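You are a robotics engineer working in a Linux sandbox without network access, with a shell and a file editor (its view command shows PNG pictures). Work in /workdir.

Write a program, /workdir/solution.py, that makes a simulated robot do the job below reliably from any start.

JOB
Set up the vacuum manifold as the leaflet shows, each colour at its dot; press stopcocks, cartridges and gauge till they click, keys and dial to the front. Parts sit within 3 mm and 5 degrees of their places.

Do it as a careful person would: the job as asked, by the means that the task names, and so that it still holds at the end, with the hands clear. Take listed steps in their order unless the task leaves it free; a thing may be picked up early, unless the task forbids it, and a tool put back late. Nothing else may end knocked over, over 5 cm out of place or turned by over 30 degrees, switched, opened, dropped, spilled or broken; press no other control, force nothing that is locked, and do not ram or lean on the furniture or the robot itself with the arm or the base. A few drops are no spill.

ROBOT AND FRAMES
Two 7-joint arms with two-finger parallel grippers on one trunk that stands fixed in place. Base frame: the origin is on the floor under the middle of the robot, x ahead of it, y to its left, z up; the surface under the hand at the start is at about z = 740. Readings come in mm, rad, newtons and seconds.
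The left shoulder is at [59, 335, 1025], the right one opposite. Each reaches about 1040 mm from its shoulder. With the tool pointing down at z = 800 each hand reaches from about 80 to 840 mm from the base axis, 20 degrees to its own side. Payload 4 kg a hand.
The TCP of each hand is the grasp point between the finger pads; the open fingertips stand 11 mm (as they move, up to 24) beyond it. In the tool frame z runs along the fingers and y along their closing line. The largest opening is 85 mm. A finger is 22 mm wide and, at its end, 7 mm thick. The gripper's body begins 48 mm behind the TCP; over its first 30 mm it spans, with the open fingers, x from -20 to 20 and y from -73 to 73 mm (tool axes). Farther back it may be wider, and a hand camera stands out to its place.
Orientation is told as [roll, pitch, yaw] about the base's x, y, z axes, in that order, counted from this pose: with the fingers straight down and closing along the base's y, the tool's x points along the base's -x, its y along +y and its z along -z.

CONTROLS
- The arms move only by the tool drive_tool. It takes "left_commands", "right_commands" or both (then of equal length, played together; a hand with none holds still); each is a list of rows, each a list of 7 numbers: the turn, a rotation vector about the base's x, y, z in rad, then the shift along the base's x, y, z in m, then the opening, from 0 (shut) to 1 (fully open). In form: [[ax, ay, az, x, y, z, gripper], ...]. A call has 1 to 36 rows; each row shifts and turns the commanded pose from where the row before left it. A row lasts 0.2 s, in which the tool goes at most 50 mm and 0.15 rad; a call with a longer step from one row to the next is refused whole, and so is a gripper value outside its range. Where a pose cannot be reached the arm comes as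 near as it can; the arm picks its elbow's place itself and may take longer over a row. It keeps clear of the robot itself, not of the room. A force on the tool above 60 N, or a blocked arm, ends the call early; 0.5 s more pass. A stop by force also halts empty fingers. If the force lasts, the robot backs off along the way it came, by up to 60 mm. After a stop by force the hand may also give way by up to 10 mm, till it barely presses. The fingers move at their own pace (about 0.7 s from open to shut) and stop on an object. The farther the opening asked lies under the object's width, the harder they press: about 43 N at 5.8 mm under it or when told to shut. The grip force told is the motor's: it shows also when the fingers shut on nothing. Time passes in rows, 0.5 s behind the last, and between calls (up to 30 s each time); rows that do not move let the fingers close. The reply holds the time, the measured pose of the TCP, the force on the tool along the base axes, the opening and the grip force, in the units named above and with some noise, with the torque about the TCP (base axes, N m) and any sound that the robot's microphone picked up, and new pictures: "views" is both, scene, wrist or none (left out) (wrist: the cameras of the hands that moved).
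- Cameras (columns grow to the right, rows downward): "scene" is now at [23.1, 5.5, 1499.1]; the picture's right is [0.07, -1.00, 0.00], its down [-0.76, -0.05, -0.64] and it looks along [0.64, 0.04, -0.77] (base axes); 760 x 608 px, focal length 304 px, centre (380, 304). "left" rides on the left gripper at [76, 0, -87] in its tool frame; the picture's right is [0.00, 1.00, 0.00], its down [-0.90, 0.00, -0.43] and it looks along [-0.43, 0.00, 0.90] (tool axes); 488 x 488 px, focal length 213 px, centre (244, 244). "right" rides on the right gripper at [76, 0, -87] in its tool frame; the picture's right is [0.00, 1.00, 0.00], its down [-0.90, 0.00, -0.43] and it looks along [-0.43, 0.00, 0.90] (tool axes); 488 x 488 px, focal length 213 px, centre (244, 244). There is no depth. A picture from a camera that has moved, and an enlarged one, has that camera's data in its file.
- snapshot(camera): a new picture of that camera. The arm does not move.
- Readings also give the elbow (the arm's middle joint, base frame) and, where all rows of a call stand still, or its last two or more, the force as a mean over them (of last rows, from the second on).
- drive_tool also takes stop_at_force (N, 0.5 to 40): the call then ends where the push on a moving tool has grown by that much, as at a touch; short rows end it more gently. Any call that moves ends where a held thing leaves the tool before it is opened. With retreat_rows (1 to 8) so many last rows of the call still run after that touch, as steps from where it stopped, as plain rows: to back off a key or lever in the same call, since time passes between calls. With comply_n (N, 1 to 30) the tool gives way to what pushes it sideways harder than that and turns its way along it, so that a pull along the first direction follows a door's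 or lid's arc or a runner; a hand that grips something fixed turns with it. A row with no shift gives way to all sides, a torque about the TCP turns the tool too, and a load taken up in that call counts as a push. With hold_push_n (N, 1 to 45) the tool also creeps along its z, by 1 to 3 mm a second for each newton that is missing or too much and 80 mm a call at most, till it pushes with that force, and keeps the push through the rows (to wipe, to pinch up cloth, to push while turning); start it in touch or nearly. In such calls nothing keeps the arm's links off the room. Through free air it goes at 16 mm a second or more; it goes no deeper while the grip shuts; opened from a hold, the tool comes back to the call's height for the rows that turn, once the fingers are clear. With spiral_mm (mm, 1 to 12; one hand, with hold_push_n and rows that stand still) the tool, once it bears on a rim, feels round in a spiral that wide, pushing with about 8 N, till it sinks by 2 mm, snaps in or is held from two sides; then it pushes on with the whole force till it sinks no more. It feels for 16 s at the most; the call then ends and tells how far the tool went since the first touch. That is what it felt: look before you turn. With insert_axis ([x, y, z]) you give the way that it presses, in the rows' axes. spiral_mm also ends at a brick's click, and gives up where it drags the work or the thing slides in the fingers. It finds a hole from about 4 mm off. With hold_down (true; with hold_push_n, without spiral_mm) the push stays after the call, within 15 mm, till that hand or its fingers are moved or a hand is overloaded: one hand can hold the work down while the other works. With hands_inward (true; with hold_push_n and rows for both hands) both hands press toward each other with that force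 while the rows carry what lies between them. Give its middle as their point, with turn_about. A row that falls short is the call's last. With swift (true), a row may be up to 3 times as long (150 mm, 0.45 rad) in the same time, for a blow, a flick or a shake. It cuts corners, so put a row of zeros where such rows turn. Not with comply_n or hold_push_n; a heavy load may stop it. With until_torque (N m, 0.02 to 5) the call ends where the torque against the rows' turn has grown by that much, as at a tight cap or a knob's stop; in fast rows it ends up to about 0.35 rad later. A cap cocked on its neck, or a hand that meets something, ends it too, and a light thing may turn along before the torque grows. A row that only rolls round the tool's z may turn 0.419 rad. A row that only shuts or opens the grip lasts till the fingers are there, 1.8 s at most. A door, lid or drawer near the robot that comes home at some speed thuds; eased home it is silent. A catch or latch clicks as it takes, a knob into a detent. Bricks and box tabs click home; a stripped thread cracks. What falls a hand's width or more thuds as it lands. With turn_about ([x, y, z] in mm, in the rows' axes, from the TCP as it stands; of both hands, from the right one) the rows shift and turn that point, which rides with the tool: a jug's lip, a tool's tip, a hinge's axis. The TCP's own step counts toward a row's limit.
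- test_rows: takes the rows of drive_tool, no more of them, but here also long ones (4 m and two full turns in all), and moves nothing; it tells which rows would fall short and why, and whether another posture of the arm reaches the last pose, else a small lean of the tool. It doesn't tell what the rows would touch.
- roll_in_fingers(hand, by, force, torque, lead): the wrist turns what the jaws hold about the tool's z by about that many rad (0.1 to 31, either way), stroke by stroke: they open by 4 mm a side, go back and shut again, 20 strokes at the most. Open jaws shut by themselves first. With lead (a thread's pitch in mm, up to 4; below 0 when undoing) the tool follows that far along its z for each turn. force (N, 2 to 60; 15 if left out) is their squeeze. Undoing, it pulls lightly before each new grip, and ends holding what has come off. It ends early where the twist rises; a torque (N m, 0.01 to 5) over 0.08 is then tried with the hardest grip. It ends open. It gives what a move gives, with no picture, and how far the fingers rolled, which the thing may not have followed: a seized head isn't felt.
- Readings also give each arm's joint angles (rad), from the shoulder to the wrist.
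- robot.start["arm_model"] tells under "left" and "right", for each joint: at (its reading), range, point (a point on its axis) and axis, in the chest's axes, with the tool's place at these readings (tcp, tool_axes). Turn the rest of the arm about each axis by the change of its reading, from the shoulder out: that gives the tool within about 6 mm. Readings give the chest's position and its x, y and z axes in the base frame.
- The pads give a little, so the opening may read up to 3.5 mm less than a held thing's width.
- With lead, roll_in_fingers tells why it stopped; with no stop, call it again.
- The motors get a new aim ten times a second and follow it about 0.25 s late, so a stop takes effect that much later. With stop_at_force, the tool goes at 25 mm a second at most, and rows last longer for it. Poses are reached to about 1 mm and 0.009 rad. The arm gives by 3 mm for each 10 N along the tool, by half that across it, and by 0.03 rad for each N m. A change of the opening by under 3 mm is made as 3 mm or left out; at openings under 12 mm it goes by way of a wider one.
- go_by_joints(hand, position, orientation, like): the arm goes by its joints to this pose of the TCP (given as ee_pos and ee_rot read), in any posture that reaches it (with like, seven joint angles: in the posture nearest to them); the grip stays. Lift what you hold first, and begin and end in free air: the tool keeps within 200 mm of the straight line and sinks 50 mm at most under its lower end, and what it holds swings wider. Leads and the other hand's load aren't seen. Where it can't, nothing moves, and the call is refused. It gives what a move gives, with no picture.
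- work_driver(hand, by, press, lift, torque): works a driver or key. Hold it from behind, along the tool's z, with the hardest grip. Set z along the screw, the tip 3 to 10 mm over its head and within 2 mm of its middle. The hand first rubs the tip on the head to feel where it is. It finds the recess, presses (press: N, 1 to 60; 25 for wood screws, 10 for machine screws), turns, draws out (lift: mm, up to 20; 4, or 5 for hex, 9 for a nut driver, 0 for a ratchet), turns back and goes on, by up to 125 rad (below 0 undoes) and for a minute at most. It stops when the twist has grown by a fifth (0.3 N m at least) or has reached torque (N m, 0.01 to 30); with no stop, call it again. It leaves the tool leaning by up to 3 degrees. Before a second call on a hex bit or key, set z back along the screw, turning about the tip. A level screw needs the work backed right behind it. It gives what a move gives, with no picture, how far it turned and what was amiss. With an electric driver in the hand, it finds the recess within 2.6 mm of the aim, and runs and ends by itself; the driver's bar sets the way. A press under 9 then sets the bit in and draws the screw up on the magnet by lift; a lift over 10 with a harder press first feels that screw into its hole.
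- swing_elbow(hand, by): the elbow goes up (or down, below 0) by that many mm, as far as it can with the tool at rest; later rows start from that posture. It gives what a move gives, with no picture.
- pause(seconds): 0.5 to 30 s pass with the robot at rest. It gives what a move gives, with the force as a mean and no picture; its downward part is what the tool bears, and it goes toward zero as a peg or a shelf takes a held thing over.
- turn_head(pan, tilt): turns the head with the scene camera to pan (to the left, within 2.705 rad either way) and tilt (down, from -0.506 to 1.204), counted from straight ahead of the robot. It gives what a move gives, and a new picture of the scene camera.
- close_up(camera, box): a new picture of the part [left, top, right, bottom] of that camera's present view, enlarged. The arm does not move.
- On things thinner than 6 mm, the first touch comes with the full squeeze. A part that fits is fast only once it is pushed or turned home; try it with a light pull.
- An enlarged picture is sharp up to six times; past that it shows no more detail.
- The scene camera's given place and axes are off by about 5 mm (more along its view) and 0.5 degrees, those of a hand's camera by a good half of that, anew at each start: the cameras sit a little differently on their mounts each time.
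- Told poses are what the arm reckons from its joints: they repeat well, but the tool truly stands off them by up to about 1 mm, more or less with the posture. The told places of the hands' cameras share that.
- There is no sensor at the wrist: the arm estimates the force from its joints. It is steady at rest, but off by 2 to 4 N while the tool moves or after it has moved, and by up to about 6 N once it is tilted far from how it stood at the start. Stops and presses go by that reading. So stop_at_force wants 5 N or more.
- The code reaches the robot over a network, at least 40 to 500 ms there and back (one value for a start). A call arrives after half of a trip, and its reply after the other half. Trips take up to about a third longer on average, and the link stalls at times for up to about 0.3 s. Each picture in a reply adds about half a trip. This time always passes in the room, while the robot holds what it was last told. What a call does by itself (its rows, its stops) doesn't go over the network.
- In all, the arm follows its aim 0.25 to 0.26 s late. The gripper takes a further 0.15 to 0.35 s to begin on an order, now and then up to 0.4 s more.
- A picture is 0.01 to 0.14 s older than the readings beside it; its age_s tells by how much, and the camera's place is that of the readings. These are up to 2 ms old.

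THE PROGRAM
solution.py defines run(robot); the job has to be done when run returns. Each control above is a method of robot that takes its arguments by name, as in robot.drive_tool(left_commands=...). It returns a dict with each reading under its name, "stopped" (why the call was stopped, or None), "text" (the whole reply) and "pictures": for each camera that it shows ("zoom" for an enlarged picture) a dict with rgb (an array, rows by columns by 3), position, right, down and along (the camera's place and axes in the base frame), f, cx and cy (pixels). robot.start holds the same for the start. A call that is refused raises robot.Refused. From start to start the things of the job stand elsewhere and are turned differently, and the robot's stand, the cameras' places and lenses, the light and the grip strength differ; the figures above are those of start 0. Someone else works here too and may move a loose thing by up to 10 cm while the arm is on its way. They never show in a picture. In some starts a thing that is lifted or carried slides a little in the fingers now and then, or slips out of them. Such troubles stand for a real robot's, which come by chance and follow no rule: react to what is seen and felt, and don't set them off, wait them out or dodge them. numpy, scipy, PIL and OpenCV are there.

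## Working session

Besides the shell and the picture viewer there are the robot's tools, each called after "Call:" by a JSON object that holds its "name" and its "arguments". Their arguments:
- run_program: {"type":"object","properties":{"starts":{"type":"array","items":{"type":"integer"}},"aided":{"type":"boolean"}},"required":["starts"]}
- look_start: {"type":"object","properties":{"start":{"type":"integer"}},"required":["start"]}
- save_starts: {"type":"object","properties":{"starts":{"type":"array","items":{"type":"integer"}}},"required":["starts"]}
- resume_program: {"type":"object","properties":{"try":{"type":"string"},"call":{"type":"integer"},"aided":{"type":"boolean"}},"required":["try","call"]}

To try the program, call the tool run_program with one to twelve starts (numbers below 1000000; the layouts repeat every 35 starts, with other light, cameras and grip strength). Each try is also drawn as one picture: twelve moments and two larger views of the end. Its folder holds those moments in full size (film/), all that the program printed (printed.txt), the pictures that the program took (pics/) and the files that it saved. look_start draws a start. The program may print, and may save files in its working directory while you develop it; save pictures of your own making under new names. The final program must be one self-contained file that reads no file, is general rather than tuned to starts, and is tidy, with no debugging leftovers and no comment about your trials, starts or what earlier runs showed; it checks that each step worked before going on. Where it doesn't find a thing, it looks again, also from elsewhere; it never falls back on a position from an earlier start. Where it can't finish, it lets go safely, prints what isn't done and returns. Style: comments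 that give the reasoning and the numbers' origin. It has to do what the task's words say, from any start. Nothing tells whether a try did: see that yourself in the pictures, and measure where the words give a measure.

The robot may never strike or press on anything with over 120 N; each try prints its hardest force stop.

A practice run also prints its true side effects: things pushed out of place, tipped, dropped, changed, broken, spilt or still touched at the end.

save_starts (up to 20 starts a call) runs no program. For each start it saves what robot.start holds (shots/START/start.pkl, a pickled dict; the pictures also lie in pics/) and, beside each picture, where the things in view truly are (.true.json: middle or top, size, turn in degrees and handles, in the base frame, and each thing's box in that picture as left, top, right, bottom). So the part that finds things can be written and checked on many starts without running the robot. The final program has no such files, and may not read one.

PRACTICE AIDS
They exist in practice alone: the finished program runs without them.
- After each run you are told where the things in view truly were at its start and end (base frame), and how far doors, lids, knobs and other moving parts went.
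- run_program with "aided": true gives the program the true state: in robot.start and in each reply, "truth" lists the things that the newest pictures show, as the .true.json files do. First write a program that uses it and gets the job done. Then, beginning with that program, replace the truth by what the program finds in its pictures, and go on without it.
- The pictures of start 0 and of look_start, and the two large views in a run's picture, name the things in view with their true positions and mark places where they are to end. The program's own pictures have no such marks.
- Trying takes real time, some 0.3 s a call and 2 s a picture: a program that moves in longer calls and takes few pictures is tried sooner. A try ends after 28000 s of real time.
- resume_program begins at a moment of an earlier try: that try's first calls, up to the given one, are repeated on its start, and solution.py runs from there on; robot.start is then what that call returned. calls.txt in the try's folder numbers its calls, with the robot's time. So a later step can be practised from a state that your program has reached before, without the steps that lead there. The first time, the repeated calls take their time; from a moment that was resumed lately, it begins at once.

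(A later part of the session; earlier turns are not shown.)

```bash
cd /workdir && sed -n 399,522p runs/044_start7/log.txt | grep -v search | cut -c1-165
```

```text
== install chamber cpu57
== pick chamber cpu57
== plan chamber cpu57
   plan left cost 0.0 width (58, 66) spot (0, 0, 45) lean 0 direct
186 t399 r drive 13 [ -80.  -340.5  140.9] at [437.3, -309.5, 988.0] F [-0.2, -1.7, -0.1] w 27.0 0.1 q [0.154, 0.241, 0.134, 1.777, -0.038, 1.148, 0.052]
187 t400 r drive 3 [-17.9 -21.   12.8] at [419.5, -330.1, 1000.0] F [-0.6, 0.2, -1.5] w 27.0 0.1
188 t405 l drive 21 [ 216.8 -176.2  -84.4] at [596.6, 383.7, 913.9] F [-0.9, 0.3, -0.7] w 66.5 0.0 q [-0.134, 0.654, -0.061, 1.363, 0.045, 1.126, 1.131]
189 snapshot {'camera': 'left'}
   fit chamber q0.88 d [-0.9 -2.6  0. ] [ 0.   0.  -0.3] at [545.6 381.2 740. ] -61.6 | err [-0.4  0.2  0. ] yaw 0 tilt 0/0
== plan chamber cpu58
   plan left cost 0.0 width (58, 66) spot (0, 0, 45) lean 0 direct
190 t407 l drive 7 [-51.   -2.5 -72.5] at [545.1, 380.6, 841.5] F [0.4, 0.0, 0.7] w 66.5 0.1
191 close_up {'camera': 'left', 'box': [28, 74, 410, 456]}
192 t409 l drive 1 [0.4 0.6 0. ] at [546.3, 382.1, 842.1] F [-1.0, -0.6, 0.4] w 66.5 0.0
193 t409 l drive 1 [-0.8 -0.9 -0.6] at [545.0, 380.7, 841.8] F [-0.9, -0.6, -0.4] w 66.5 0.0
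194 t412 l drive 8 [  0.    0.  -37.3] at [545.0, 380.7, 803.3] F [-0.9, -0.8, 1.0] w 66.5 0.0
195 t412 l drive 1 [0.5 0.5 1.2] at [546.2, 381.9, 805.2] F [-1.2, -1.1, 0.9] w 66.5 0.0
196 t413 l drive 1 [-0.7 -0.7 -0.7] at [545.1, 380.6, 804.8] F [-0.1, -1.3, 0.2] w 66.5 0.1
197 t415 l drive 1 [0. 0. 0.] at [544.8, 380.7, 803.8] F [0.2, -1.1, 0.3] w 58.1 44.5
198 close_up {'camera': 'left', 'box': [0, 0, 488, 488]}
199 t416 l drive 3 [ 0.  0. 12.] at [545.4, 380.5, 816.1] F [-0.6, -0.4, -5.0] w 58.1 44.3
== plan chamber cpu58
   plan left cost 0.0 width (58, 66) spot (0, 0, 45) lean 0 direct
== approach left cpu58
200 t421 l drive 18 [ -48.5 -294.6   75.7] at [496.3, 86.2, 892.3] F [0.2, -1.4, -3.5] w 58.1 44.4 q [0.574, 0.597, 0.103, 1.548, -0.066, 1.002, 0.068]
201 close_up {'camera': 'left', 'box': [0, 0, 488, 488]}
   fit base q0.81 d [-0.2 -0.6 -0. ] [0.  0.  0.2] at [499.3  90.1 740. ] 150.8 | err [0.6 0.  0.5] yaw -0 tilt 0/0
== feel left cpu58
   rim [496.7  85.3 824.8]
202 t422 l drive 1 [ 0.4 -0.9  0. ] at [496.9, 84.9, 891.4] F [-0.4, -1.1, -3.5] w 58.1 44.3
203 t425 l drive 24 [  0.    0.  -78.6] at [497.6, 85.1, 842.2] F [0.8, -0.6, -4.4] w 58.1 44.5 q [0.567, 0.668, 0.093, 1.607, -0.077, 0.867, 0.068] stopped in row 1
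   rim [499.4  90.1 824.8]
204 t426 l drive 2 [0. 0. 4.] at [497.3, 84.7, 846.6] F [1.3, -0.2, -4.7] w 58.1 44.4
205 close_up {'camera': 'left', 'box': [0, 0, 488, 488]}
   fit base q0.79 d [-0.3 -0.1 -0. ] [ 0.  0. -0.] at [499.  90. 740.] 150.8 | err [ 0.3 -0.1  0.5] yaw -0 tilt 0/0
   fit base q0.79 d [-0.3 -0.1 -0. ] [ 0.  0. -0.] at [499.  90. 740.] 150.8 | err [ 0.3 -0.1  0.5] yaw -0 tilt 0/0
== approach left cpu59
206 t429 l drive 7 [ 4.4 10.1 45.2] at [501.3, 94.8, 892.0] F [0.6, -1.0, -4.0] w 58.1 44.1
207 close_up {'camera': 'left', 'box': [0, 0, 488, 488]}
   fit base q0.84 d [ 0.4 -0.1 -0. ] [0.  0.  0.1] at [499.4  89.9 740. ] 150.9 | err [ 0.6 -0.2  0.5] yaw -0 tilt 0/0
== feel left cpu59
   rim [502.1  94.7 824.8]
208 t430 l drive 1 [ 0.8 -0.1  0. ] at [502.5, 95.3, 891.2] F [0.8, -1.1, -3.5] w 58.1 44.3
209 t431 l drive 1 [-0.3 -0.6  0.8] at [501.5, 94.9, 892.3] F [0.1, -1.1, -4.3] w 58.1 44.3
210 t434 l drive 24 [  0.    0.  -79.6] at [502.2, 94.2, 840.2] F [1.0, -0.2, -3.9] w 58.1 44.4 q [0.539, 0.667, 0.084, 1.616, -0.073, 0.853, 0.086] stopped in row 1
   rim [499.4  89.9 824.8]
211 t436 l drive 2 [0. 0. 4.] at [502.4, 94.6, 845.2] F [-1.0, -0.4, -4.7] w 58.1 44.5
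212 close_up {'camera': 'left', 'box': [0, 0, 488, 488]}
   fit base q0.76 d [-0.4  0.2 -0. ] [ 0.  0. -0.] at [499.   90.1 740. ] 150.9 | err [ 0.3 -0.1  0.5] yaw -0 tilt 0/0
   fit base q0.76 d [-1.4 -0.8 -0. ] [ 0.  0. -0.] at [499.   90.1 740. ] 150.9 | err [ 0.3 -0.1  0.5] yaw -0 tilt 0/0
== approach left cpu59
213 t438 l drive 7 [-5.9 -9.3 46.5] at [496.7, 85.6, 891.3] F [0.1, -0.3, -4.8] w 58.1 44.9
214 close_up {'camera': 'left', 'box': [0, 0, 488, 488]}
   fit base q0.80 d [-0.  -0.1 -0. ] [ 0.   0.  -0.1] at [499.   89.9 740. ] 150.8 | err [ 0.3 -0.2  0.5] yaw -0 tilt 0/0
   fit base q0.81 d [-1.  -0.1 -0. ] [ 0.   0.  -0.1] at [499.   89.9 740. ] 150.8 | err [ 0.3 -0.2  0.5] yaw -0 tilt 0/0
== feel left cpu60
   rim [496.4  85.1 824.8]
215 t442 l drive 24 [  0.    0.  -78.6] at [497.1, 84.5, 839.9] F [0.2, -0.6, -2.5] w 58.1 44.4 q [0.56, 0.67, 0.079, 1.611, -0.066, 0.859, 0.049] stopped in row 13 
   rim [499.   89.9 824.8]
216 t443 l drive 2 [0. 0. 4.] at [496.3, 85.2, 843.9] F [0.5, -0.4, -5.3] w 58.1 44.2
217 close_up {'camera': 'left', 'box': [0, 0, 488, 488]}
   fit base q0.78 d [-0.  0. -0.] [0. 0. 0.] at [498.9  90.  740. ] 150.8 | err [ 0.2 -0.2  0.5] yaw -0 tilt 0/0
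   fit base q0.78 d [-0.  0. -0.] [0. 0. 0.] at [498.9  90.  740. ] 150.8 | err [ 0.2 -0.2  0.5] yaw -0 tilt 0/0
>>> the chamber does not meet the rim of its place
== plan chamber cpu60
   plan left cost 0.0 width (58, 66) spot (0, 0, 45) lean 0 direct
== approach left cpu60
218 t446 l drive 7 [-0.  -0.1 47.8] at [496.2, 85.1, 891.6] F [-0.4, -0.6, -4.1] w 58.1 44.7
219 close_up {'camera': 'left', 'box': [0, 0, 488, 488]}
   fit base q0.80 d [-0. -0. -0.] [ 0.   0.  -0.1] at [498.9  89.9 740. ] 150.8 | err [ 0.2 -0.2  0.5] yaw -0 tilt 0/0
== feel left cpu60
   rim [496.3  85.1 824.8]
220 t450 l drive 24 [  0.    0.  -78.9] at [497.3, 84.4, 839.6] F [-0.5, 0.3, -2.5] w 58.1 44.1 q [0.552, 0.668, 0.068, 1.614, -0.061, 0.853, 0.054] stopped in row 1
   rim [499.   89.9 839.6]
221 t451 l drive 2 [0. 0. 4.] at [496.0, 85.6, 843.7] F [0.4, -1.4, -4.3] w 58.1 44.5
222 close_up {'camera': 'left', 'box': [0, 0, 488, 488]}
   fit base q0.76 d [-0.1 -0.1  0. ] [0. 0. 0.] at [498.8  89.9 740. ] 150.8 | err [ 0.1 -0.2  0.5] yaw -0 tilt 0/0
   fit base q0.76 d [-0.1 -1.1  0. ] [ 0.  0. -0.] at [498.8  89.9 740. ] 150.8 | err [ 0.1 -0.2  0.5] yaw -0 tilt 0/0
== enter left cpu61
   rim [498.9  89.8 839.6]
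223 t452 l drive 1 [ 2.9  4.2 -1.1] at [498.6, 89.3, 842.6] F [-0.3, -1.0, -5.0] w 58.1 44.6
224 t454 l drive 12 [  0.   0. -22.] at [499.5, 89.2, 839.3] F [-0.2, -1.1, -2.1] w 58.1 44.0 stopped in row 6 (left hand): the force on the tool changed by as much 
== wiggle cpu61
225 t458 l drive 18 [  0.   0. -12.] at [498.7, 90.3, 836.9] F [-4.7, 2.2, 12.7] w 58.1 44.3 q [0.539, 0.677, 0.068, 1.611, -0.059, 0.859, 0.056]
226 t459 l drive 2 [0.  0.  9.6] at [498.5, 89.9, 836.9] F [-0.3, 0.2, -3.6] w 58.1 44.1
227 t472 l drive 1 [0. 0. 0.] at [497.5, 101.3, 837.1] F [-2.5, -2.6, 6.0] w 58.1 44.2 the left tool went since the first touch: [-1.1, 11.3, 0.3]
228 t473 l drive 1 [0.  0.  6.9] at [496.9, 101.5, 839.1] F [-1.2, -4.4, -5.2] w 58.1 44.3
229 t474 l drive 11 [  0.    0.  -18.5] at [498.3, 100.8, 837.2] F [-1.5, -2.9, -2.1] w 58.1 43.9 stopped in row 6 (left hand): the force on the tool changed by as m
== wiggle cpu61
230 t479 l drive 18 [-0.  0.  4.] at [499.1, 100.6, 841.3] F [-0.6, -3.7, -4.7] w 58.1 44.6 q [0.494, 0.651, 0.04, 1.646, -0.058, 0.831, 0.103]
231 t480 l drive 1 [0.  0.  0.1] at [499.0, 100.6, 841.3] F [-0.6, -3.6, -4.8] w 58.1 44.0
232 t481 l drive 3 [0. 0. 9.] at [499.1, 100.9, 849.2] F [-2.5, -3.1, -6.2] w 58.1 44.6
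>>> the chamber does not go in
== plan chamber cpu61
   plan left cost 3.0 width (58, 66) spot (0, 0, 45) lean 0 relay [549. 240. 740.] tilt 0
== approach left cpu61
233 t484 l drive 12 [ 49.8 138.9 -15.6] at [549.0, 241.2, 834.6] F [0.2, -0.4, -3.8] w 58.1 44.3
234 close_up {'camera': 'left', 'box': [0, 0, 488, 488]}
   rim [548.9 239.8 818.6]
235 t488 l drive 14 [  0.   0. -28.] at [549.0, 241.3, 808.5] F [1.4, -1.2, 1.5] w 58.1 44.2 q [0.182, 0.726, -0.009, 1.625, 0.028, 0.808, 0.579]
236 t488 l drive 1 [0.  0.  1.9] at [548.3, 241.5, 809.3] F [-0.2, -1.2, -0.6] w 58.1 44.3
237 t490 l drive 1 [0. 0. 0.] at [549.3, 240.9, 809.2] F [-0.5, -0.3, -0.4] w 66.5 0.0
238 t491 l drive 3 [ 0.   0.  33.6] at [549.2, 241.4, 842.4] F [-0.3, -1.2, -1.8] w 66.5 0.1
== pick chamber cpu61
== plan chamber cpu61
   plan left cost 0.0 width (58, 66) spot (0, 0, 45) lean 0 direct
239 t493 l drive 7 [-50.4 -51.5  32.6] at [498.7, 189.3, 875.6] F [0.3, -0.6, 0.2] w 66.5 0.1
240 snapshot {'camera': 'left'}
   fit chamber q0.22 d [ 7.  -5.1  0. ] [ 0.   0.  -0.2] at [555.9 234.8 740. ] -45.2 | err [ 56.9 -57.2   0. ] yaw -0 tilt 0/0
   fit chamber q0.24 d [  8. -10.   0.] [ 0.   0.  -3.4] at [553.8 236.9 740. ] -45.4 | err [ 54.8 -55.1   0. ] yaw -0 tilt 0/0
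241 t497 l drive 11 [100.1  50.6  39.4] at [598.5, 240.0, 914.3] F [0.4, -0.1, -0.4] w 66.5 0.1
242 snapshot {'camera': 'left'}
   fit chamber q0.22 d [1.7 1.2 0. ] [ 0.  0. -0.] at [550.6 241.1 740. ] -45.0 | err [ 51.6 -50.9   0. ] yaw -0 tilt 0/0
   fit chamber q0.26 d [5.3 5.6 0. ] [ 0.   0.  -4.5] at [542.2 249.5 740. ] -45.0 | err [ 43.2 -42.5   0. ] yaw 0 tilt 0/0
>>> moved: chamber
== survey cpu62
243 t501 l drive 16 [-218.5  320.    85.7] at [380.2, 559.4, 999.6] F [0.1, -1.0, 0.2] w 66.5 0.0 q [-0.291, 0.255, 0.426, 1.737, -0.115, 1.173, 0.141]
```

```bash
cd /workdir && wc -l src/*.py && awk 'length>110 {print FILENAME": "FNR}' src/*.py && cat src/g_job.py
```

```text
   229 src/a_geometry.py
   204 src/b_models.py
   332 src/c_vision.py
   251 src/d_plan.py
   235 src/e_hand.py
   419 src/f_room.py
   517 src/g_job.py
  2187 total
src/c_vision.py: 141

# ----------------------------------------------------------------------- job

ATTEMPTS = 14       # for each part


def goals_of(seats):
    """One seat's ways round, or the poses of many seats."""
    return seats[0].poses if len(seats) == 1 else np.array([seat.at for seat in seats])


class Job:
    def __init__(self, robot):
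        self.link = Link(robot)
        self.room = room = Room(self.link)
        # The leaflet's steps 2 to 7. Step 1 only shows the base, which stays where it stands.
        self.steps = [
            {t: Seat(room.base, pose((STATION[t.colour], 0, 21)), turns=24) for t in room.vials},
            {room.chamber: Seat(room.base, pose((0, 0, 14)), turns=2)},
            {room.plate: Seat(room.chamber, pose((0, 0, 65)))},
            {t: Seat(room.plate, pose((STATION[t.colour], 0, 19)), clicks=True) for t in room.stopcocks},
            {room.gauge: Seat(room.plate, pose((GAUGE_STATION, 0, 19.5)), clicks=True)},
            {t: Seat(host, pose((0, 0, 25)), turns=24, clicks=True)
             for t, host in zip(room.cartridges, room.stopcocks)}]
        self.clicked, self.done = set(), set()

    def prepare(self):
        room = self.room
        for hand in room.hands:
            hand.unwind()       # the last joint starts near one end of its range
        for hand in room.hands:
            hand.cross(hand.rows(between(hand.shoulder, hand.at, hand.rest)), room.table[0, 1])
        self.link('turn_head', pan=0.14, tilt=0.9)      # to the middle of the work area
        if not any(room.calibrate() for _ in range(3)):
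            raise Trouble('the cameras do not agree on where the base is')
        room.survey()

    # ---- choosing

    def choose(self, thing, seats, penalty=0, anew=False, start=None):
        """The best plan to take a part to one of these seats: from where it is, or as it is held;
        or else `anew` from a stopover, which is at `start` if that is known."""
        room, hand = self.room, None if anew else self.room.holder(thing)
        if hand:
            options = Options(inv(hand.hold)[None], [hand.style], np.zeros(1))
        else:
            start = start if anew else thing.at
            options = grasps(thing, np.eye(4) if start is None else start)
        if seats[0].clicks:
            options = for_pushing(options)
        goals = goals_of(seats)
        options = options._replace(costs=options.costs + room.whim(len(options.costs)) * (not hand))
        penalty = penalty + room.whim(len(goals)) * (len(goals) > 1)
        return min((best_plan(hand, room.heights(hand, [thing]), start, goals, options, penalty)
                    for hand in ([hand] if hand else room.hands)),
                   key=lambda plan: plan.cost + plan.hand.handicap)

    def table_seats(self, thing, stances):
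        """Free places on the table, well away from its edges."""
        room = self.room
        spots = grid(origin(room.base.at), 400, 50)
        spots = spots[in_area(spots, room.table, 120 + thing.size / 2)]
        poses = (pose(spots)[:, None] @ stances).reshape(-1, 4, 4)
        free = room.heights(without=[thing]).lift(carry(poses, thing.shape.skin(15)), 25) < 1
        return [Seat(None, at) for at in poses[free]]

    def stands(self, thing):
        """Places to stand a part up and take it anew: its rack's free slots, or else the table."""
        if not thing.home:
            return self.table_seats(thing, spin(circle(1 if thing.kind in ROUND else 8)))
        slots = [t.home for t in self.room.things if t.kind == thing.kind
                 and (t is thing or t.host is not t.home.host)]
        return [Seat(slot.host, slot.local @ spin(a)) for slot in slots for a in circle(12)]

    def beds(self, thing):
        """Places to lay a fallen part down, the same side up."""
        flat = inv(level_frame(thing.kind, thing.at))
        flat = raised(flat, -thing.shape.moved(flat).corners()[..., 2].min())
        return self.table_seats(thing, spin(circle(12)) @ flat)

    def as_held(self, thing):
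        """Places to lower a part onto the table, tilted as it is."""
        stance = raised(attitude(thing.at), thing.at[2, 3] - thing.placed.corners()[..., 2].min())
        return self.table_seats(thing, spin(circle(8)) @ stance)

    def relay(self, thing, stops, seats, best):
        """(plan, stopover) on the way to one of these seats, if that beats `best`."""
        if len(stops) < 2 or not seats:
            return best
        starts = goals_of(stops)[:, None]
        options = grasps(thing, stops[0].at)
        tools, _, costs = for_pushing(options) if seats[0].clicks else options
        onward = np.min([(costs + strain(hand.shoulder, starts @ tools)
                          + strain(hand.shoulder, goals_of(seats)[:, None] @ tools).min(0)).min(1)
                         for hand in self.room.hands], 0)
        for _ in range(8):
            plan = self.choose(thing, stops, onward + 3)
            if plan.cost >= best[0].cost:
                break
            # The second leg's cost was a guess that left crowding out.
            stop = stops[plan.goal]
            extra = self.choose(thing, seats, anew=True, start=stop.at).cost - onward[plan.goal]
            if plan.cost + extra < best[0].cost:
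                best = plan._replace(cost=plan.cost + extra), stop
            if extra < 4:
                break
            onward[norm(origin(starts[:, 0]) - origin(stop.at)) < 1] += extra
        return best

    def plan(self, thing, seat, doubt=0):
        """A plan and the seat that it leads to: the part's own, or else a stopover.
        `doubt` adds to the cost of going straight there."""
        direct = self.choose(thing, [seat])
        best = direct._replace(cost=direct.cost + doubt), seat
        if best[0].cost > 9:
            best = self.relay(thing, self.stands(thing), [seat], best)
        if np.isinf(best[0].cost) and thing.fallen:
            best = self.relay(thing, self.beds(thing), self.stands(thing), best)
        return best

    def sequence(self, step):
        """The order in which the parts of a step get least in each other's way."""
        def effort(thing):
            cost = self.choose(thing, [step[thing]]).cost
            return cost if cost < 9 else min(cost, 7 + self.choose(thing, [step[thing]], anew=True).cost, 50)

        @lru_cache
        def best(todo):
            options = []
            for thing in todo:
                cost, before, thing.at = effort(thing), thing.at, step[thing].at
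                later, order = best(tuple(t for t in todo if t is not thing))
                thing.at = before
                options.append((cost + later, [thing] + order))
            return min(options, key=lambda option: option[0], default=(0, []))

        return best(tuple(step))[1]

    # ---- taking

    def pick(self, thing, seat):
        """Takes the part up, in a way that suits this seat. Tells whether there is such a way."""
        room = self.room
        plan, _ = self.plan(thing, seat)
        if np.isfinite(plan.cost):
            self.glance(plan.hand, thing, thing.at @ plan.grasp, plan.grip.widths[1])
            plan, _ = self.plan(thing, seat)
        if np.isinf(plan.cost):
            return False
        hand, heights, (shut, open_) = plan.hand, room.heights(plan.hand), plan.grip.widths
        tool = thing.at @ plan.grasp
        above = heights.lift(carry(tool, np.vstack(hand_skin(shut, open_))), 8) + 12
        room.travel(hand, raised(tool, above), open_)
        # A last look, from where the arm's own error is nearly that of the grasp.
        view = room.view(hand, around(thing))
        if view.shows(thing) and not room.track(view, thing, 6):
            raise Trouble(f'the {thing.name} is not where it was')
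        tool = thing.at @ plan.grasp
        hand.settle(raised(tool, above))
        if hand.shift((origin(tool) - origin(hand.at)) * Z, 5, stop_at_force=10):
            if hand.at[2, 3] > tool[2, 3] + 2:
                hand.shift(above * Z)
                thing.root.found = False
                raise Trouble(f'the fingers met something over the {thing.name}')
            tool[2, 3] = hand.at[2, 3] + 1      # it was what the part rests on
        hand.settle(tool, tries=2)
        hand.grip(0)
        if abs(hand.width - shut + 0.3) > 2.5:
            width = hand.width
            hand.grip(max(width + 5, open_))
            hand.shift(above * Z, 20)
            thing.found = False
            raise Trouble(f'the fingers shut to {width} mm, which is not the {thing.name}')
        # The fingers have centred the part and squared it; its height is still that of its seat.
        hold = inv(hand.at) @ thing.at
        rolls = hand.rolls and not thing.fallen
        squared = spin(rotvec(hand.at @ inv(thing.at @ plan.grasp))[2] * (not rolls), thing.at[2, :3])
        thing.at = hand.at @ pose(-origin(hold @ plan.grasp)[1] * Y) @ hold @ squared
        view = room.view(hand, around(thing))
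        if view.shows(thing):
            share, at = room.at_height(view, thing, 3, [X, Y], [rad(4 if rolls else 0.1) * Z])
            thing.at = at if share > SURE_EDGES else thing.at
        hand.take(thing, plan.grip)
        hand.shift((ENTRY[thing.kind] + 5) * Z, 6)
        return True

    def shove(self, thing):
        """Pushes a fallen part 25 mm along with the shut fingers, to where it has more room."""
        room, skin, options = self.room, thing.placed.skin(3), []
        # That is low on a part that lies, and topples one that stands on its head.
        centre = thing.middle + (np.ptp(skin[:, 2]) / 4 - 7.5) * Z
        tips = pinches(0, circle(12), rad([0, -25, 25]), 0)
        for hand in room.hands:
            heights, beside = room.heights(hand, [thing]), room.heights(hand)
            for way, gap in itertools.product(spin(circle(24))[:, :3, 0], (13, 18)):
                start = pose(centre - (((centre - skin) @ way).max() + gap) * way)
                tight = sum(3 * (heights.lift(skin + 25 * way, margin) > 2) for margin in Heights.MARGINS)
                costs = tight + strain(hand.shoulder, start @ tips)
                if in_area(centre + 40 * way, room.table, 60) or way @ (origin(room.base.at) - centre) > 0:
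                    options += [(cost, hand, heights, beside, start @ tip, (gap + 15) * way)
                                for cost, tip in zip(costs, tips)]
        best = np.inf, None, None, None
        for cost, hand, heights, beside, tool, push in sorted(options, key=lambda option: option[0]):
            if cost < best[0] and np.isfinite(beside.crowding(tool, (0, 0))):
                cost += max(heights.crowding(pose(share * push) @ tool, (0, 0)) for share in (0, 0.5, 1))
                best = min(best, (cost, hand, tool, push), key=lambda option: option[0])
        _, hand, tool, push = best
        if not hand:
            raise Trouble(f'there is no way to get at the {thing.name}')
        room.travel(hand, raised(tool, room.clear_height(hand, room.heights(hand), tool, 0)), 0)
        if not hand.shift((origin(tool) - origin(hand.at)) * Z, 5, stop_at_force=10):
            hand.shift(push, 3, stop_at_force=8)
        thing.found = False

    def glance(self, hand, thing, tool, opening=None):
        """Measures a thing, and checks on all else in view, with the hand already turned as it
        is in `tool`. If the thing is not there, it looks once more from elsewhere."""
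        room = self.room
        _, tool = room.viewpoint(hand, thing, attitude(tool)[None])
        for tool in (tool, None):
            if tool is None:
                room.look_at(thing, hand)
            else:
                room.travel(hand, tool, opening)
            view = room.view(hand)
            room.review(view)
            if room.missing():
                break
            if room.track(view, thing, 12):
                if thing.kind == 'stopcock':
                    thing.at = room.find_key(room.view(hand, around(thing)), thing, thing.at, np.pi)
                return
        else:
            if thing.host in room.racks and room.track(view, thing.host, 5):
                thing.host = None       # the rack is still there, so the part has left it
            thing.root.found = False
        raise Trouble('moved: ' + ', '.join(thing.name for thing in room.missing()))

    # ---- putting

    def sight(self, hand, seat):
        """Measures the seat from over it, where the camera's error is that which it had in
        measuring the part. Gives the view, if it showed the seat."""
        room, thing = self.room, hand.load
        # A rack has few edges, so it takes a wider view.
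        mark = Thing('seat', rod(70 if seat.host in room.racks else 30, (0, 1), 'any'),
                     at=raised(seat.at, ENTRY[thing.kind]))
        view = room.view(hand, around(thing, mark))
        if not seat.frame or thing is room.plate or room.track(view, seat.frame, 5):
            return view
        self.glance(hand, seat.frame, hand.at)

    def approach(self, hand, seat, aside):
        """Brings the part over its seat, `aside` mm toward the seat's back."""
        room, thing = self.room, hand.load
        for _ in range(3):
            plan = self.choose(thing, [seat])
            if np.isinf(plan.cost):
                raise Trouble(f'the {thing.name} does not go to its place held like this')
            tool = pose(aside * seat.at[:3, 1]) @ seat.poses[plan.goal] @ plan.grasp
            if seat.frame and thing is room.plate:      # from above, it hides its seat
                self.glance(hand, seat.frame, tool)
            before = seat.at
            room.travel(hand, raised(tool, room.clear_height(hand, room.heights(hand), tool)))
            if self.sight(hand, seat) and norm(origin(seat.at) - origin(before)) < 8:
                return
        raise Trouble(f'the place of the {thing.name} keeps moving')

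    def on_rim(self, hand, seat, aside=0):
        """The tool's pose when the part just touches its seat's mouth."""
        thing = hand.load
        offset = ENTRY[thing.kind] * Z * bool(seat.host) + aside * seat.at[:3, 1]
        return pose(offset) @ seat.nearest(thing.at) @ inv(hand.hold)

    def feel(self, hand, seat, aside):
        """Sets the part on the rim beside its seat's mouth. That tells how far it has slid down
        in the fingers, which the camera sees poorly. Tells whether the rim was there."""
        tool = self.on_rim(hand, seat, aside)
        hand.settle(raised(tool, hand.at[2, 3] - tool[2, 3]), tries=2)
        hand.sink(tool[2, 3])
        slide = hand.at[2, 3] - tool[2, 3]
        met = -3 < slide < 15
        if met:
            # Nothing slides up by itself; a lower touch is the mouth's taper.
            hand.hold = inv(hand.at) @ raised(hand.at @ hand.hold, -max(slide, -1))
        return met

    def follow(self, hand, view):
        """Measures the part in the hand, whose height has been felt. It may also have slid
        sideways along the pads, swung about their closing line or rolled; each is believed only
        where it fits clearly better. Tells whether the part sits about as was thought."""
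        thing, closing = hand.load, hand.at[:3, 1]
        if not view.shows(thing):
            return True
        trials = [self.room.at_height(view, thing, reach, [slide * np.cross(closing, Z), 0.3 * closing],
                                      [rad(swing) * closing, rad(2 * hand.rolls) * Z])
                  for slide, swing, reach in ((0.5, 0.3, 2), (4, 0.3, 6), (4, 5, 7))]
        before, best = thing.at, max(share for share, _ in trials)
        at = next(at for share, at in trials if share > best - 0.1)
        if best > (0.55 if norm(origin(at) - origin(before)) < 3 else 0.7):
            thing.at = at
        if thing.kind == 'stopcock':
            # Once it has clicked it can't be turned. The pads let the key roll by 25 degrees.
            thing.at = self.room.find_key(view, thing, thing.at, rad(32))
        change, hand.hold = inv(before) @ thing.at, inv(hand.at) @ thing.at
        return norm(origin(change)) < 3 and tilt(change) < rad(2) and abs(heading(change)) < rad(4)

    def line_up(self, hand, seat):
        """Brings the part to just over its seat's mouth, with its place in the hand made sure."""
        # 5.5 mm aside, a tip is 4 mm from both the mouth and the outside of the narrowest rim.
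        for aside in (5.5, -5.5, 5.5):
            self.approach(hand, seat, aside)
            clicks, met = self.link.clicks, self.feel(hand, seat, aside)
            if self.link.clicks > clicks:
                return      # it was off by as much, and has gone in
            hand.shift(max(self.on_rim(hand, seat)[2, 3] - hand.at[2, 3] + 4, 4) * Z, 4)
            view = self.sight(hand, seat)
            if view and self.follow(hand, view) and met:
                return
        raise Trouble(f'the {hand.load.name} does not meet the rim of its place')

    def enter(self, hand, seat):
        """Lowers the part into its seat, and feels round where it catches on the rim."""
        thing, firm, clicks = hand.load, hand.style.firm, self.link.clicks
        tool, entry = self.on_rim(hand, seat), ENTRY[thing.kind]
        rim = tool[2, 3]
        # A tight tip sticks up to 2 mm short of where its catch begins; too deep, it is outside.
        depth, slack = (entry - PUSH_FITS[thing.kind], 2.2) if seat.clicks else (entry + 0.5, 2.5)

        def inside():
            return self.link.clicks > clicks or abs(rim - hand.at[2, 3] - depth) < slack

        # In a weak grip the part would swing if its tip were dragged over the rim, so it is set
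        # down at one spot after another.
        for offset in grid(3 * Z, 3.3, 1.5):
            hand.settle(pose(offset) @ tool)
            free = hand.force
            hand.sink(rim - entry)
            if firm or hand.at[2, 3] < rim - 0.5:
                break
            hand.shift(3 * Z)
        if not inside():
            hand.wiggle(1.5 if firm else 2.5)
        if firm and not inside():
            hand.shift((0, 0, 0), hold_push_n=10, spiral_mm=4, insert_axis=[0, 0, -1])
            hand.unload(free)
            hand.sink(rim - entry)
        if not inside():
            # A wedged tip would lift the plate, so it is shaken free while that is still in its seat.
            hand.wiggle(2, rise=4)
            hand.shift((entry + 2) * Z, 4)
            raise Trouble(f'the {thing.name} does not go in')
        if seat.clicks and self.link.clicks == clicks:
            # The pads slip at about 30 N, and a part in a weak grip tips over much sooner.
            hand.press(free, 26 if firm else 12, rim - entry - 3, origin(hand.at))

    def place(self, hand, seat):
        """Puts the part in, pressed as hard as the grip allows, and lets go."""
        thing, clicks = hand.load, self.link.clicks
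        if not seat.host:
            self.approach(hand, seat, 0)
            hand.sink(self.on_rim(hand, seat)[2, 3])
        else:
            self.line_up(hand, seat)
            if self.link.clicks == clicks:
                self.enter(hand, seat)
        if seat.clicks and self.link.clicks > clicks:
            self.clicked.add(thing)
        hand.load, thing.host, thing.at = None, seat.host, seat.nearest(thing.at)
        if thing.kind == 'chamber' and seat.host:
            thing.at = seat.at      # it is the same both ways round; the plate's seat is not
        hand.grip(hand.style.widths[1])
        hand.shift(max(self.room.clear_height(hand, self.room.heights(hand), hand.at), 10) * Z, 12)

    def push_home(self, thing, seat, at):
        """Draws the top of a part that stands at this pose over its seat with the fingertips, and
        presses till it clicks. A push fit has enough play to lean by 7 degrees even after that."""
        room, lean = self.room, carry(at, thing.height * Z) - carry(seat.at, thing.height * Z)
        plan = min((best_plan(hand, room.heights(hand, [thing]), None, seat.at[None], pokes(thing))
                    for hand in room.hands),
                   key=lambda plan: plan.cost + plan.hand.resting + plan.hand.handicap)
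        if np.isinf(plan.cost):
            raise Trouble(f'there is no way to press on the {thing.name}')
        hand = plan.hand
        room.travel(hand, raised(seat.at @ plan.grasp, 20), plan.grip.widths[0])
        if not room.track(room.view(hand, around(thing, margin=40)), seat.frame, 5):
            raise Trouble(f'the {seat.frame.name} is not where it was')
        tool = seat.at @ plan.grasp
        hand.settle(pose(lean + 8 * Z) @ tool)
        free, clicks = hand.force, self.link.clicks
        hand.sink(tool[2, 3] + lean[2])
        if self.link.clicks == clicks:      # push fits take 45 N at the most
            hand.press(free, 15 if thing in self.clicked else 50, tool[2, 3] - 4, origin(tool))
        hand.shift(20 * Z, 10)
        if self.link.clicks > clicks:
            self.clicked.add(thing)

    # ---- checking

    def check(self, thing, seat):
        """Measures how the part sits, if need be from a second side. Gives its error as a share
        of the job's 3 mm and 5 degrees, and its pose; the error is infinite if it doesn't show."""
        room, best = self.room, (np.inf, None)
        for twists in ((-60, 0, 60), (-100, 100)):
            hand = room.look_at(thing, twists=twists)
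            view = room.view(hand, around(thing))
            if not room.track(view, seat.frame, 5):
                self.glance(hand, seat.frame, hand.at)
                continue
            share, at = room.in_seat(view, thing, fast=thing in self.clicked or not seat.clicks)
            if share > SURE_EDGES:
                if thing.kind == 'stopcock':
                    at = room.find_key(view, thing, at, rad(32))
                miss = inv(seat.nearest(at)) @ at
                angle = tilt(miss) if thing.kind in ROUND else norm(rotvec(miss))
                # The height shows poorly through glass; it has been felt, or told by the click.
                error = max(norm(origin(miss) * (1, 1, 0.4)) / 3, angle / rad(5))
                if error < best[0]:
                    best = error, at
            if best[0] < 1:
                break
        return best

    def secure(self, thing, seat):
        """Makes sure that a part which has been put in sits right and fast. One that doesn't is
        left marked as loose, to be put in anew, unless it has clicked and can't be moved."""
        error, at = self.check(thing, seat)
        for _ in range(3):
            if at is None or not seat.clicks:
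                break
            miss = inv(seat.at) @ at
            facing = thing.kind in ROUND or abs(heading(miss)) < rad(4)
            if not (tilt(miss) > rad(2.5) if thing in self.clicked else facing):
                break
            self.push_home(thing, seat, at)
            error, at = self.check(thing, seat)
        if thing in self.clicked or (error < 1 and not seat.clicks):
            return error < 1
        thing.host, thing.found, thing.at = None, at is not None, thing.at if at is None else at
        raise Trouble(f'the {thing.name} does not sit right')

    # ---- the whole

    def install(self, thing, seat, may_wait=False):
        """Gets a part into its place, starting from wherever each mishap leaves it."""
        room, misses = self.room, 0
        room.troubles.clear()
        for hand in room.hands:
            hand.handicap = 0
        for _ in range(ATTEMPTS):
            with carrying_on(room.troubles):
                if room.missing():
                    room.survey()
                if thing.host is not seat.host and not room.holder(thing):
                    misses = 0
                    if not self.pick(thing, seat):
                        if may_wait:
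                            return
                        if thing.host or not thing.small:
                            break
                        self.shove(thing)
                if room.holder(thing):
                    # After two misses the part is stood in its rack and taken anew, to get a better
                    # hold; if it won't go in there either, it is put on the table.
                    misses += 1
                    if misses > 4:
                        self.set_down(room.holder(thing), self.as_held(thing))
                    else:
                        plan, bound = self.plan(thing, seat, doubt=50 * (misses > 2))
                        self.place(plan.hand, bound)
                if thing.host is seat.host:
                    if self.secure(thing, seat):
                        self.done.add(thing)
                    return
        raise Trouble(f'gave up on the {thing.name}')

    def work(self):
        self.prepare()
        for step in self.steps:
            # A part that can't be got at waits till the others of its step are out of its way.
            for thing in self.sequence(step):
                self.install(thing, step[thing], may_wait=True)
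            for thing, seat in step.items():
                if thing.host is not seat.host:
                    self.install(thing, seat)
        # The plate only lies on the chamber, and all the pressing was done on it.
        plate = self.room.plate
        if self.check(plate, self.steps[2][plate])[0] > 1:
            self.done.discard(plate)

    def set_down(self, hand, seats):
        """Puts what the hand holds in the best of these places. It may topple there."""
        thing = hand.load
        plan = self.choose(thing, seats) if seats else None
        if not plan or np.isinf(plan.cost):
            raise Trouble(f'there is no place for the {thing.name}')
        self.place(hand, seats[plan.goal if len(seats) > 1 else 0])
        thing.found = False

    def wind_up(self):
        """Frees the hands and clears them away, and tells what isn't done."""
        for hand, places in itertools.product(self.room.hands, (self.stands, self.as_held)):
            if hand.load:
                with carrying_on():
                    self.set_down(hand, places(hand.load))
        for hand in self.room.hands:
            with carrying_on():
                self.room.travel(hand, hand.rest)
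        left = [thing.name for step in self.steps for thing in step if thing not in self.done]
        print('not done: ' + ', '.join(left) if left else 'the manifold is set up')


def run(robot):
    job = Job(robot)
    with carrying_on():
        job.work()
    job.wind_up()
```

```bash
cd /workdir && cat src/e_hand.py
```

```text
# --------------------------------------------------------------------- hands

class Trouble(Exception):
    """A step did not work. The room's model is left so that it can be tried again."""


@contextmanager
def carrying_on(record=None):
    """Tells of a trouble, notes it if there is a record, and goes on after the block."""
    try:
        yield
    except Trouble as trouble:
        print(trouble)
        if record is not None:
            record.append(str(trouble))


class Link:
    """Calls the robot, and keeps its latest readings and the clicks that it has heard."""

    def __init__(self, robot):
        self.robot, self.readings, self.clicks = robot, dict(robot.start), 0

    def __call__(self, control, **arguments):
        try:
            reply = getattr(self.robot, control)(**arguments)
        except self.robot.Refused as refusal:
            raise Trouble(f'{control} was refused: {refusal}') from refusal
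        self.readings.update(reply)
        self.clicks += any(line.startswith('heard') and ('snap' in line or 'click' in line)
                           for line in reply['text'].splitlines())
        return reply


class Hand:
    FULL_WIDTH = 85
    GIVE = 0.7          # mm that the arm yields for each newton, as measured pressing down

    def __init__(self, link, side):
        self.link, self.side = link, side
        self.sign = 1 if side == 'left' else -1
        self.shoulder = np.array([59, 335 * self.sign, 1025])
        self.camera, self.bias, self.pictures = Camera(shift=3, turn=0.35), np.zeros(3), 0
        self.lens = View(link.readings['pictures'][side], self.camera, None)
        self.eye = inv(self.at) @ self.lens.told
        self.opening = self.FULL_WIDTH
        self.handicap = 0       # a cost on its use, which grows each time that it fails to get somewhere
        # The thing held, its pose in the tool's frame, and the kind of grip.
        self.load = self.hold = self.style = None
        # Out of the other hand's way, out of the head's view, and short of the side wall.
        spot, yaw = ((380, 560, 1000), 215) if side == 'left' else ((420, -330, 1000), 180)
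        self.rest = pose(spot, rad(yaw) * Z) @ DOWN

    def reading(self, name):
        return np.array(self.link.readings[f'{self.side}_{name}'], float)

    @property
    def at(self):
        turn = Rotation.from_euler('xyz', self.reading('ee_rot')).as_rotvec()
        return pose(self.reading('ee_pos') + self.bias, turn) @ DOWN

    @property
    def width(self):
        return float(self.reading('grip_width'))

    @property
    def force(self):
        return self.reading('contact_force')

    @property
    def rolls(self):
        """Whether the fingers hold a stopcock's or port's round stem, which they don't square."""
        return self.width < 14.5

    @property
    def resting(self):
        return norm(origin(self.at) - origin(self.rest)) < 20

    @property
    def flipped(self):
        """Whether the wrist has gone over to its mirrored posture, which the planning doesn't know."""
        roll, bend = self.reading('joint angles')[4:6]
        return bend < 0 or abs(roll) > 2

    @property
    def shape(self):
        return fingers_shape(self.width) + wrist_shape(self.width)

    def rows(self, poses, step=45):
        """Rows that lead through these poses, by at most `step` mm and 0.14 rad a row."""
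        rows = []
        for a, b in zip(poses, poses[1:]):
            turn, shift = rotvec(b @ inv(a)), origin(b) - origin(a)
            count = int(max(norm(shift) / step, norm(turn) / 0.14)) + 1
            rows += [[*(turn / count), *(shift / count / 1000), self.opening / self.FULL_WIDTH]] * count
        return rows

    def drive(self, rows, **options):
        """Plays the rows; tells why they were cut short, if they were."""
        stopped = None
        while rows and not stopped:
            commands = {f'{self.side}_commands': np.array(rows[:36]).tolist()}
            stopped = self.link('drive_tool', views='none', **commands, **options)['stopped']
            rows = rows[36:]
        if self.load:
            self.load.at = self.at @ self.hold
            if self.width < self.style.widths[0] / 3 or 'left the tool' in (stopped or ''):
                self.lose()
        return stopped

    def lose(self):
        """Gives up a load that has slipped. The fingers may have caught it again by an edge; that
        hold won't last, so it is then set down on the spot."""
        thing, self.load = self.load, None
        thing.found = False
        self.grip(0)
        if self.width > 0.5:
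            height = self.at[2, 3]
            self.shift(min(TABLE_Z + 25 - height, 0) * Z, 5, stop_at_force=8)
            self.grip(self.width + 12)
            self.shift((height - self.at[2, 3]) * Z, 10)
        raise Trouble(f'the {thing.name} slipped out of the fingers')

    def fail(self, why):
        self.handicap += 3
        raise Trouble(f'the {self.side} hand {why}')

    def take(self, thing, grip):
        self.load, self.hold, self.style = thing, inv(self.at) @ thing.at, grip
        thing.host = None

    def shift(self, by, step=45, **options):
        return self.drive(self.rows([np.eye(4), pose(by)], step), **options)

    def settle(self, goal, tries=3):
        """Closes in on a pose nearby. The motors' aims come in steps of 1 mm and 0.5 degrees,
        so half of that is as near as it is sure to get."""
        for _ in range(tries):
            miss = origin(goal) - origin(self.at)
            if max(*abs(miss[:2]), abs(miss[2]) / 2) < 0.55 and norm(rotvec(goal @ inv(self.at))) < 0.01:
                return
            if self.drive(self.rows([self.at, goal], 20)):
                self.fail('was stopped')
        if norm(origin(goal) - origin(self.at)) > 2.5:
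            self.fail('does not get there')

    def grip(self, opening):
        self.opening = min(opening, self.FULL_WIDTH)
        self.shift((0, 0, 0))

    def sink(self, height):
        """Goes down till it bears with 8 N on something that is expected at about this height.
        The stop makes the arm give way, so that it is left with no load, sideways or down."""
        way = pose(np.outer([self.at[2, 3], min(self.at[2, 3], height + 10), height - 12], Z))
        if not self.drive(self.rows(way[:2], 5) + self.rows(way[1:], 2), stop_at_force=8):
            self.shift((self.at[2, 3] - height + 12) * Z, 8)

    def unload(self, free):
        """Backs off till the push is gone; `free` is the force read before the touch."""
        for _ in range(4):
            push = (self.force - free)[2]
            if push < 3:
                return
            self.shift(0.9 * self.GIVE * push * Z, 8)

    def wiggle(self, radius, rise=-12):
        """Goes twice round a small circle, lifted or else bearing down with 9 N, and eases off."""
        turn = np.arange(17) * np.pi / 4
        way = np.c_[radius * np.cos(turn), radius * np.sin(turn), rise * np.minimum(turn / np.pi, 1)]
        aim = origin(self.at) + way[-1] * Z
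        if self.drive(self.rows(pose([0 * Z, *way, way[-1] * Z]))):
            aim = origin(self.at)
        self.shift((origin(self.at) - aim) * Z, 8)

    def press(self, free, most, lowest, over):
        """Pushes down by about 4 N at a time till something clicks, the push is at its most,
        or the hand is under the height `lowest`; then backs off. Past the first 5 N, which give
        the fingertips a hold, it pushes harder only when it is `over` that point."""
        clicks, aim = self.link.clicks, origin(self.at)
        for _ in range(25):
            push, at = self.force - free, origin(self.at)
            if self.link.clicks > clicks or push[2] > most or at[2] < lowest:
                break
            # The arm swerves under load, which shows as a side force or as a drift; both are
            # steered against, to keep the push straight.
            miss = (over - at)[:2]
            step = np.append(0.15 * push[:2] + 0.6 * miss * (push[2] > 5 or norm(miss) < 2),
                             -3 * (push[2] < 5 or norm(miss) < 2))
            aim = origin(self.at) if self.shift(step, 3) else aim + step
        self.shift(origin(self.at) - aim, 8)
        self.unload(free)

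    def unwind(self):
        """Brings the wrist's joints to the middle of their ranges, high over the table."""
        self.shift(max(1000 - self.at[2, 3], 0) * Z)
        bearing = np.arctan2(*(origin(self.at) - self.shoulder)[1::-1])
        spot = self.shoulder + spin(bearing)[:3, :3] @ (480, 0, -25)
        self.link('go_by_joints', hand=self.side, position=spot.tolist(),
                  orientation=[0, 0, float(wrapped(bearing + np.pi))],
                  like=[float(-self.sign * bearing), 0.5, 0, 1.5, 0, 1.2, 0])

    def cross(self, rows, edge):
        """Plays the rows of a long move with the elbow kept up, which the planning counts on, and
        off the wall past the table's right `edge`. Tells why they were cut short, if they were."""
        stopped = None
        while rows and not stopped:
            # The elbow goes sideways by up to 300 mm for each rad that a leaning hand turns, and
            # follows the hand by 0.6 of its way. The arm is about 70 mm thick there.
            steps = np.array(rows)
            drift = np.cumsum(300 * norm(steps[:, :3]) + 600 * np.maximum(-steps[:, 4], 0))
            count = 1 + np.searchsorted(drift, max(self.reading('elbow')[1] - edge - 70, 40))
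            stopped, rows = self.drive(rows[:count]), rows[count:]
            way, elbow = unit(wrist_of(self.at) - self.shoulder), self.reading('elbow') - self.shoulder
            aside = unit(elbow - way * (elbow @ way)) @ unit(np.cross(way, Z))
            if not -0.35 < aside < (0.35 if self.reading('elbow')[1] > edge + 130 else 0.07):
                self.link('swing_elbow', hand=self.side, by=150)
        return stopped

    def picture(self, points=None):
        """The whole view, or the square that holds these points, enlarged up to three times."""
        if points is None:
            picture = self.link('snapshot', camera=self.side)['pictures'][self.side]
        else:
            self.lens.told = self.at @ self.eye
            q, full = self.lens.pixel(points), self.lens.size.min()
            side = int(np.clip(np.ptp(q, axis=0).max(), full / 3, full))
            corner = np.clip((q.min(0) + q.max(0) - side) / 2, 0, full - side).astype(int)
            frame = [*corner.tolist(), *(corner + side).tolist()]
            picture = self.link('close_up', camera=self.side, box=frame)['pictures']['zoom']
        # The tool's told place is steadily a millimetre or so off its camera's. That would count
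        # twice where a part is turned round on its way, so the mean of it is added to the readings.
        self.pictures += 1
        self.bias += (picture['position'] - carry(self.at, LENS)) / self.pictures
        return picture
```

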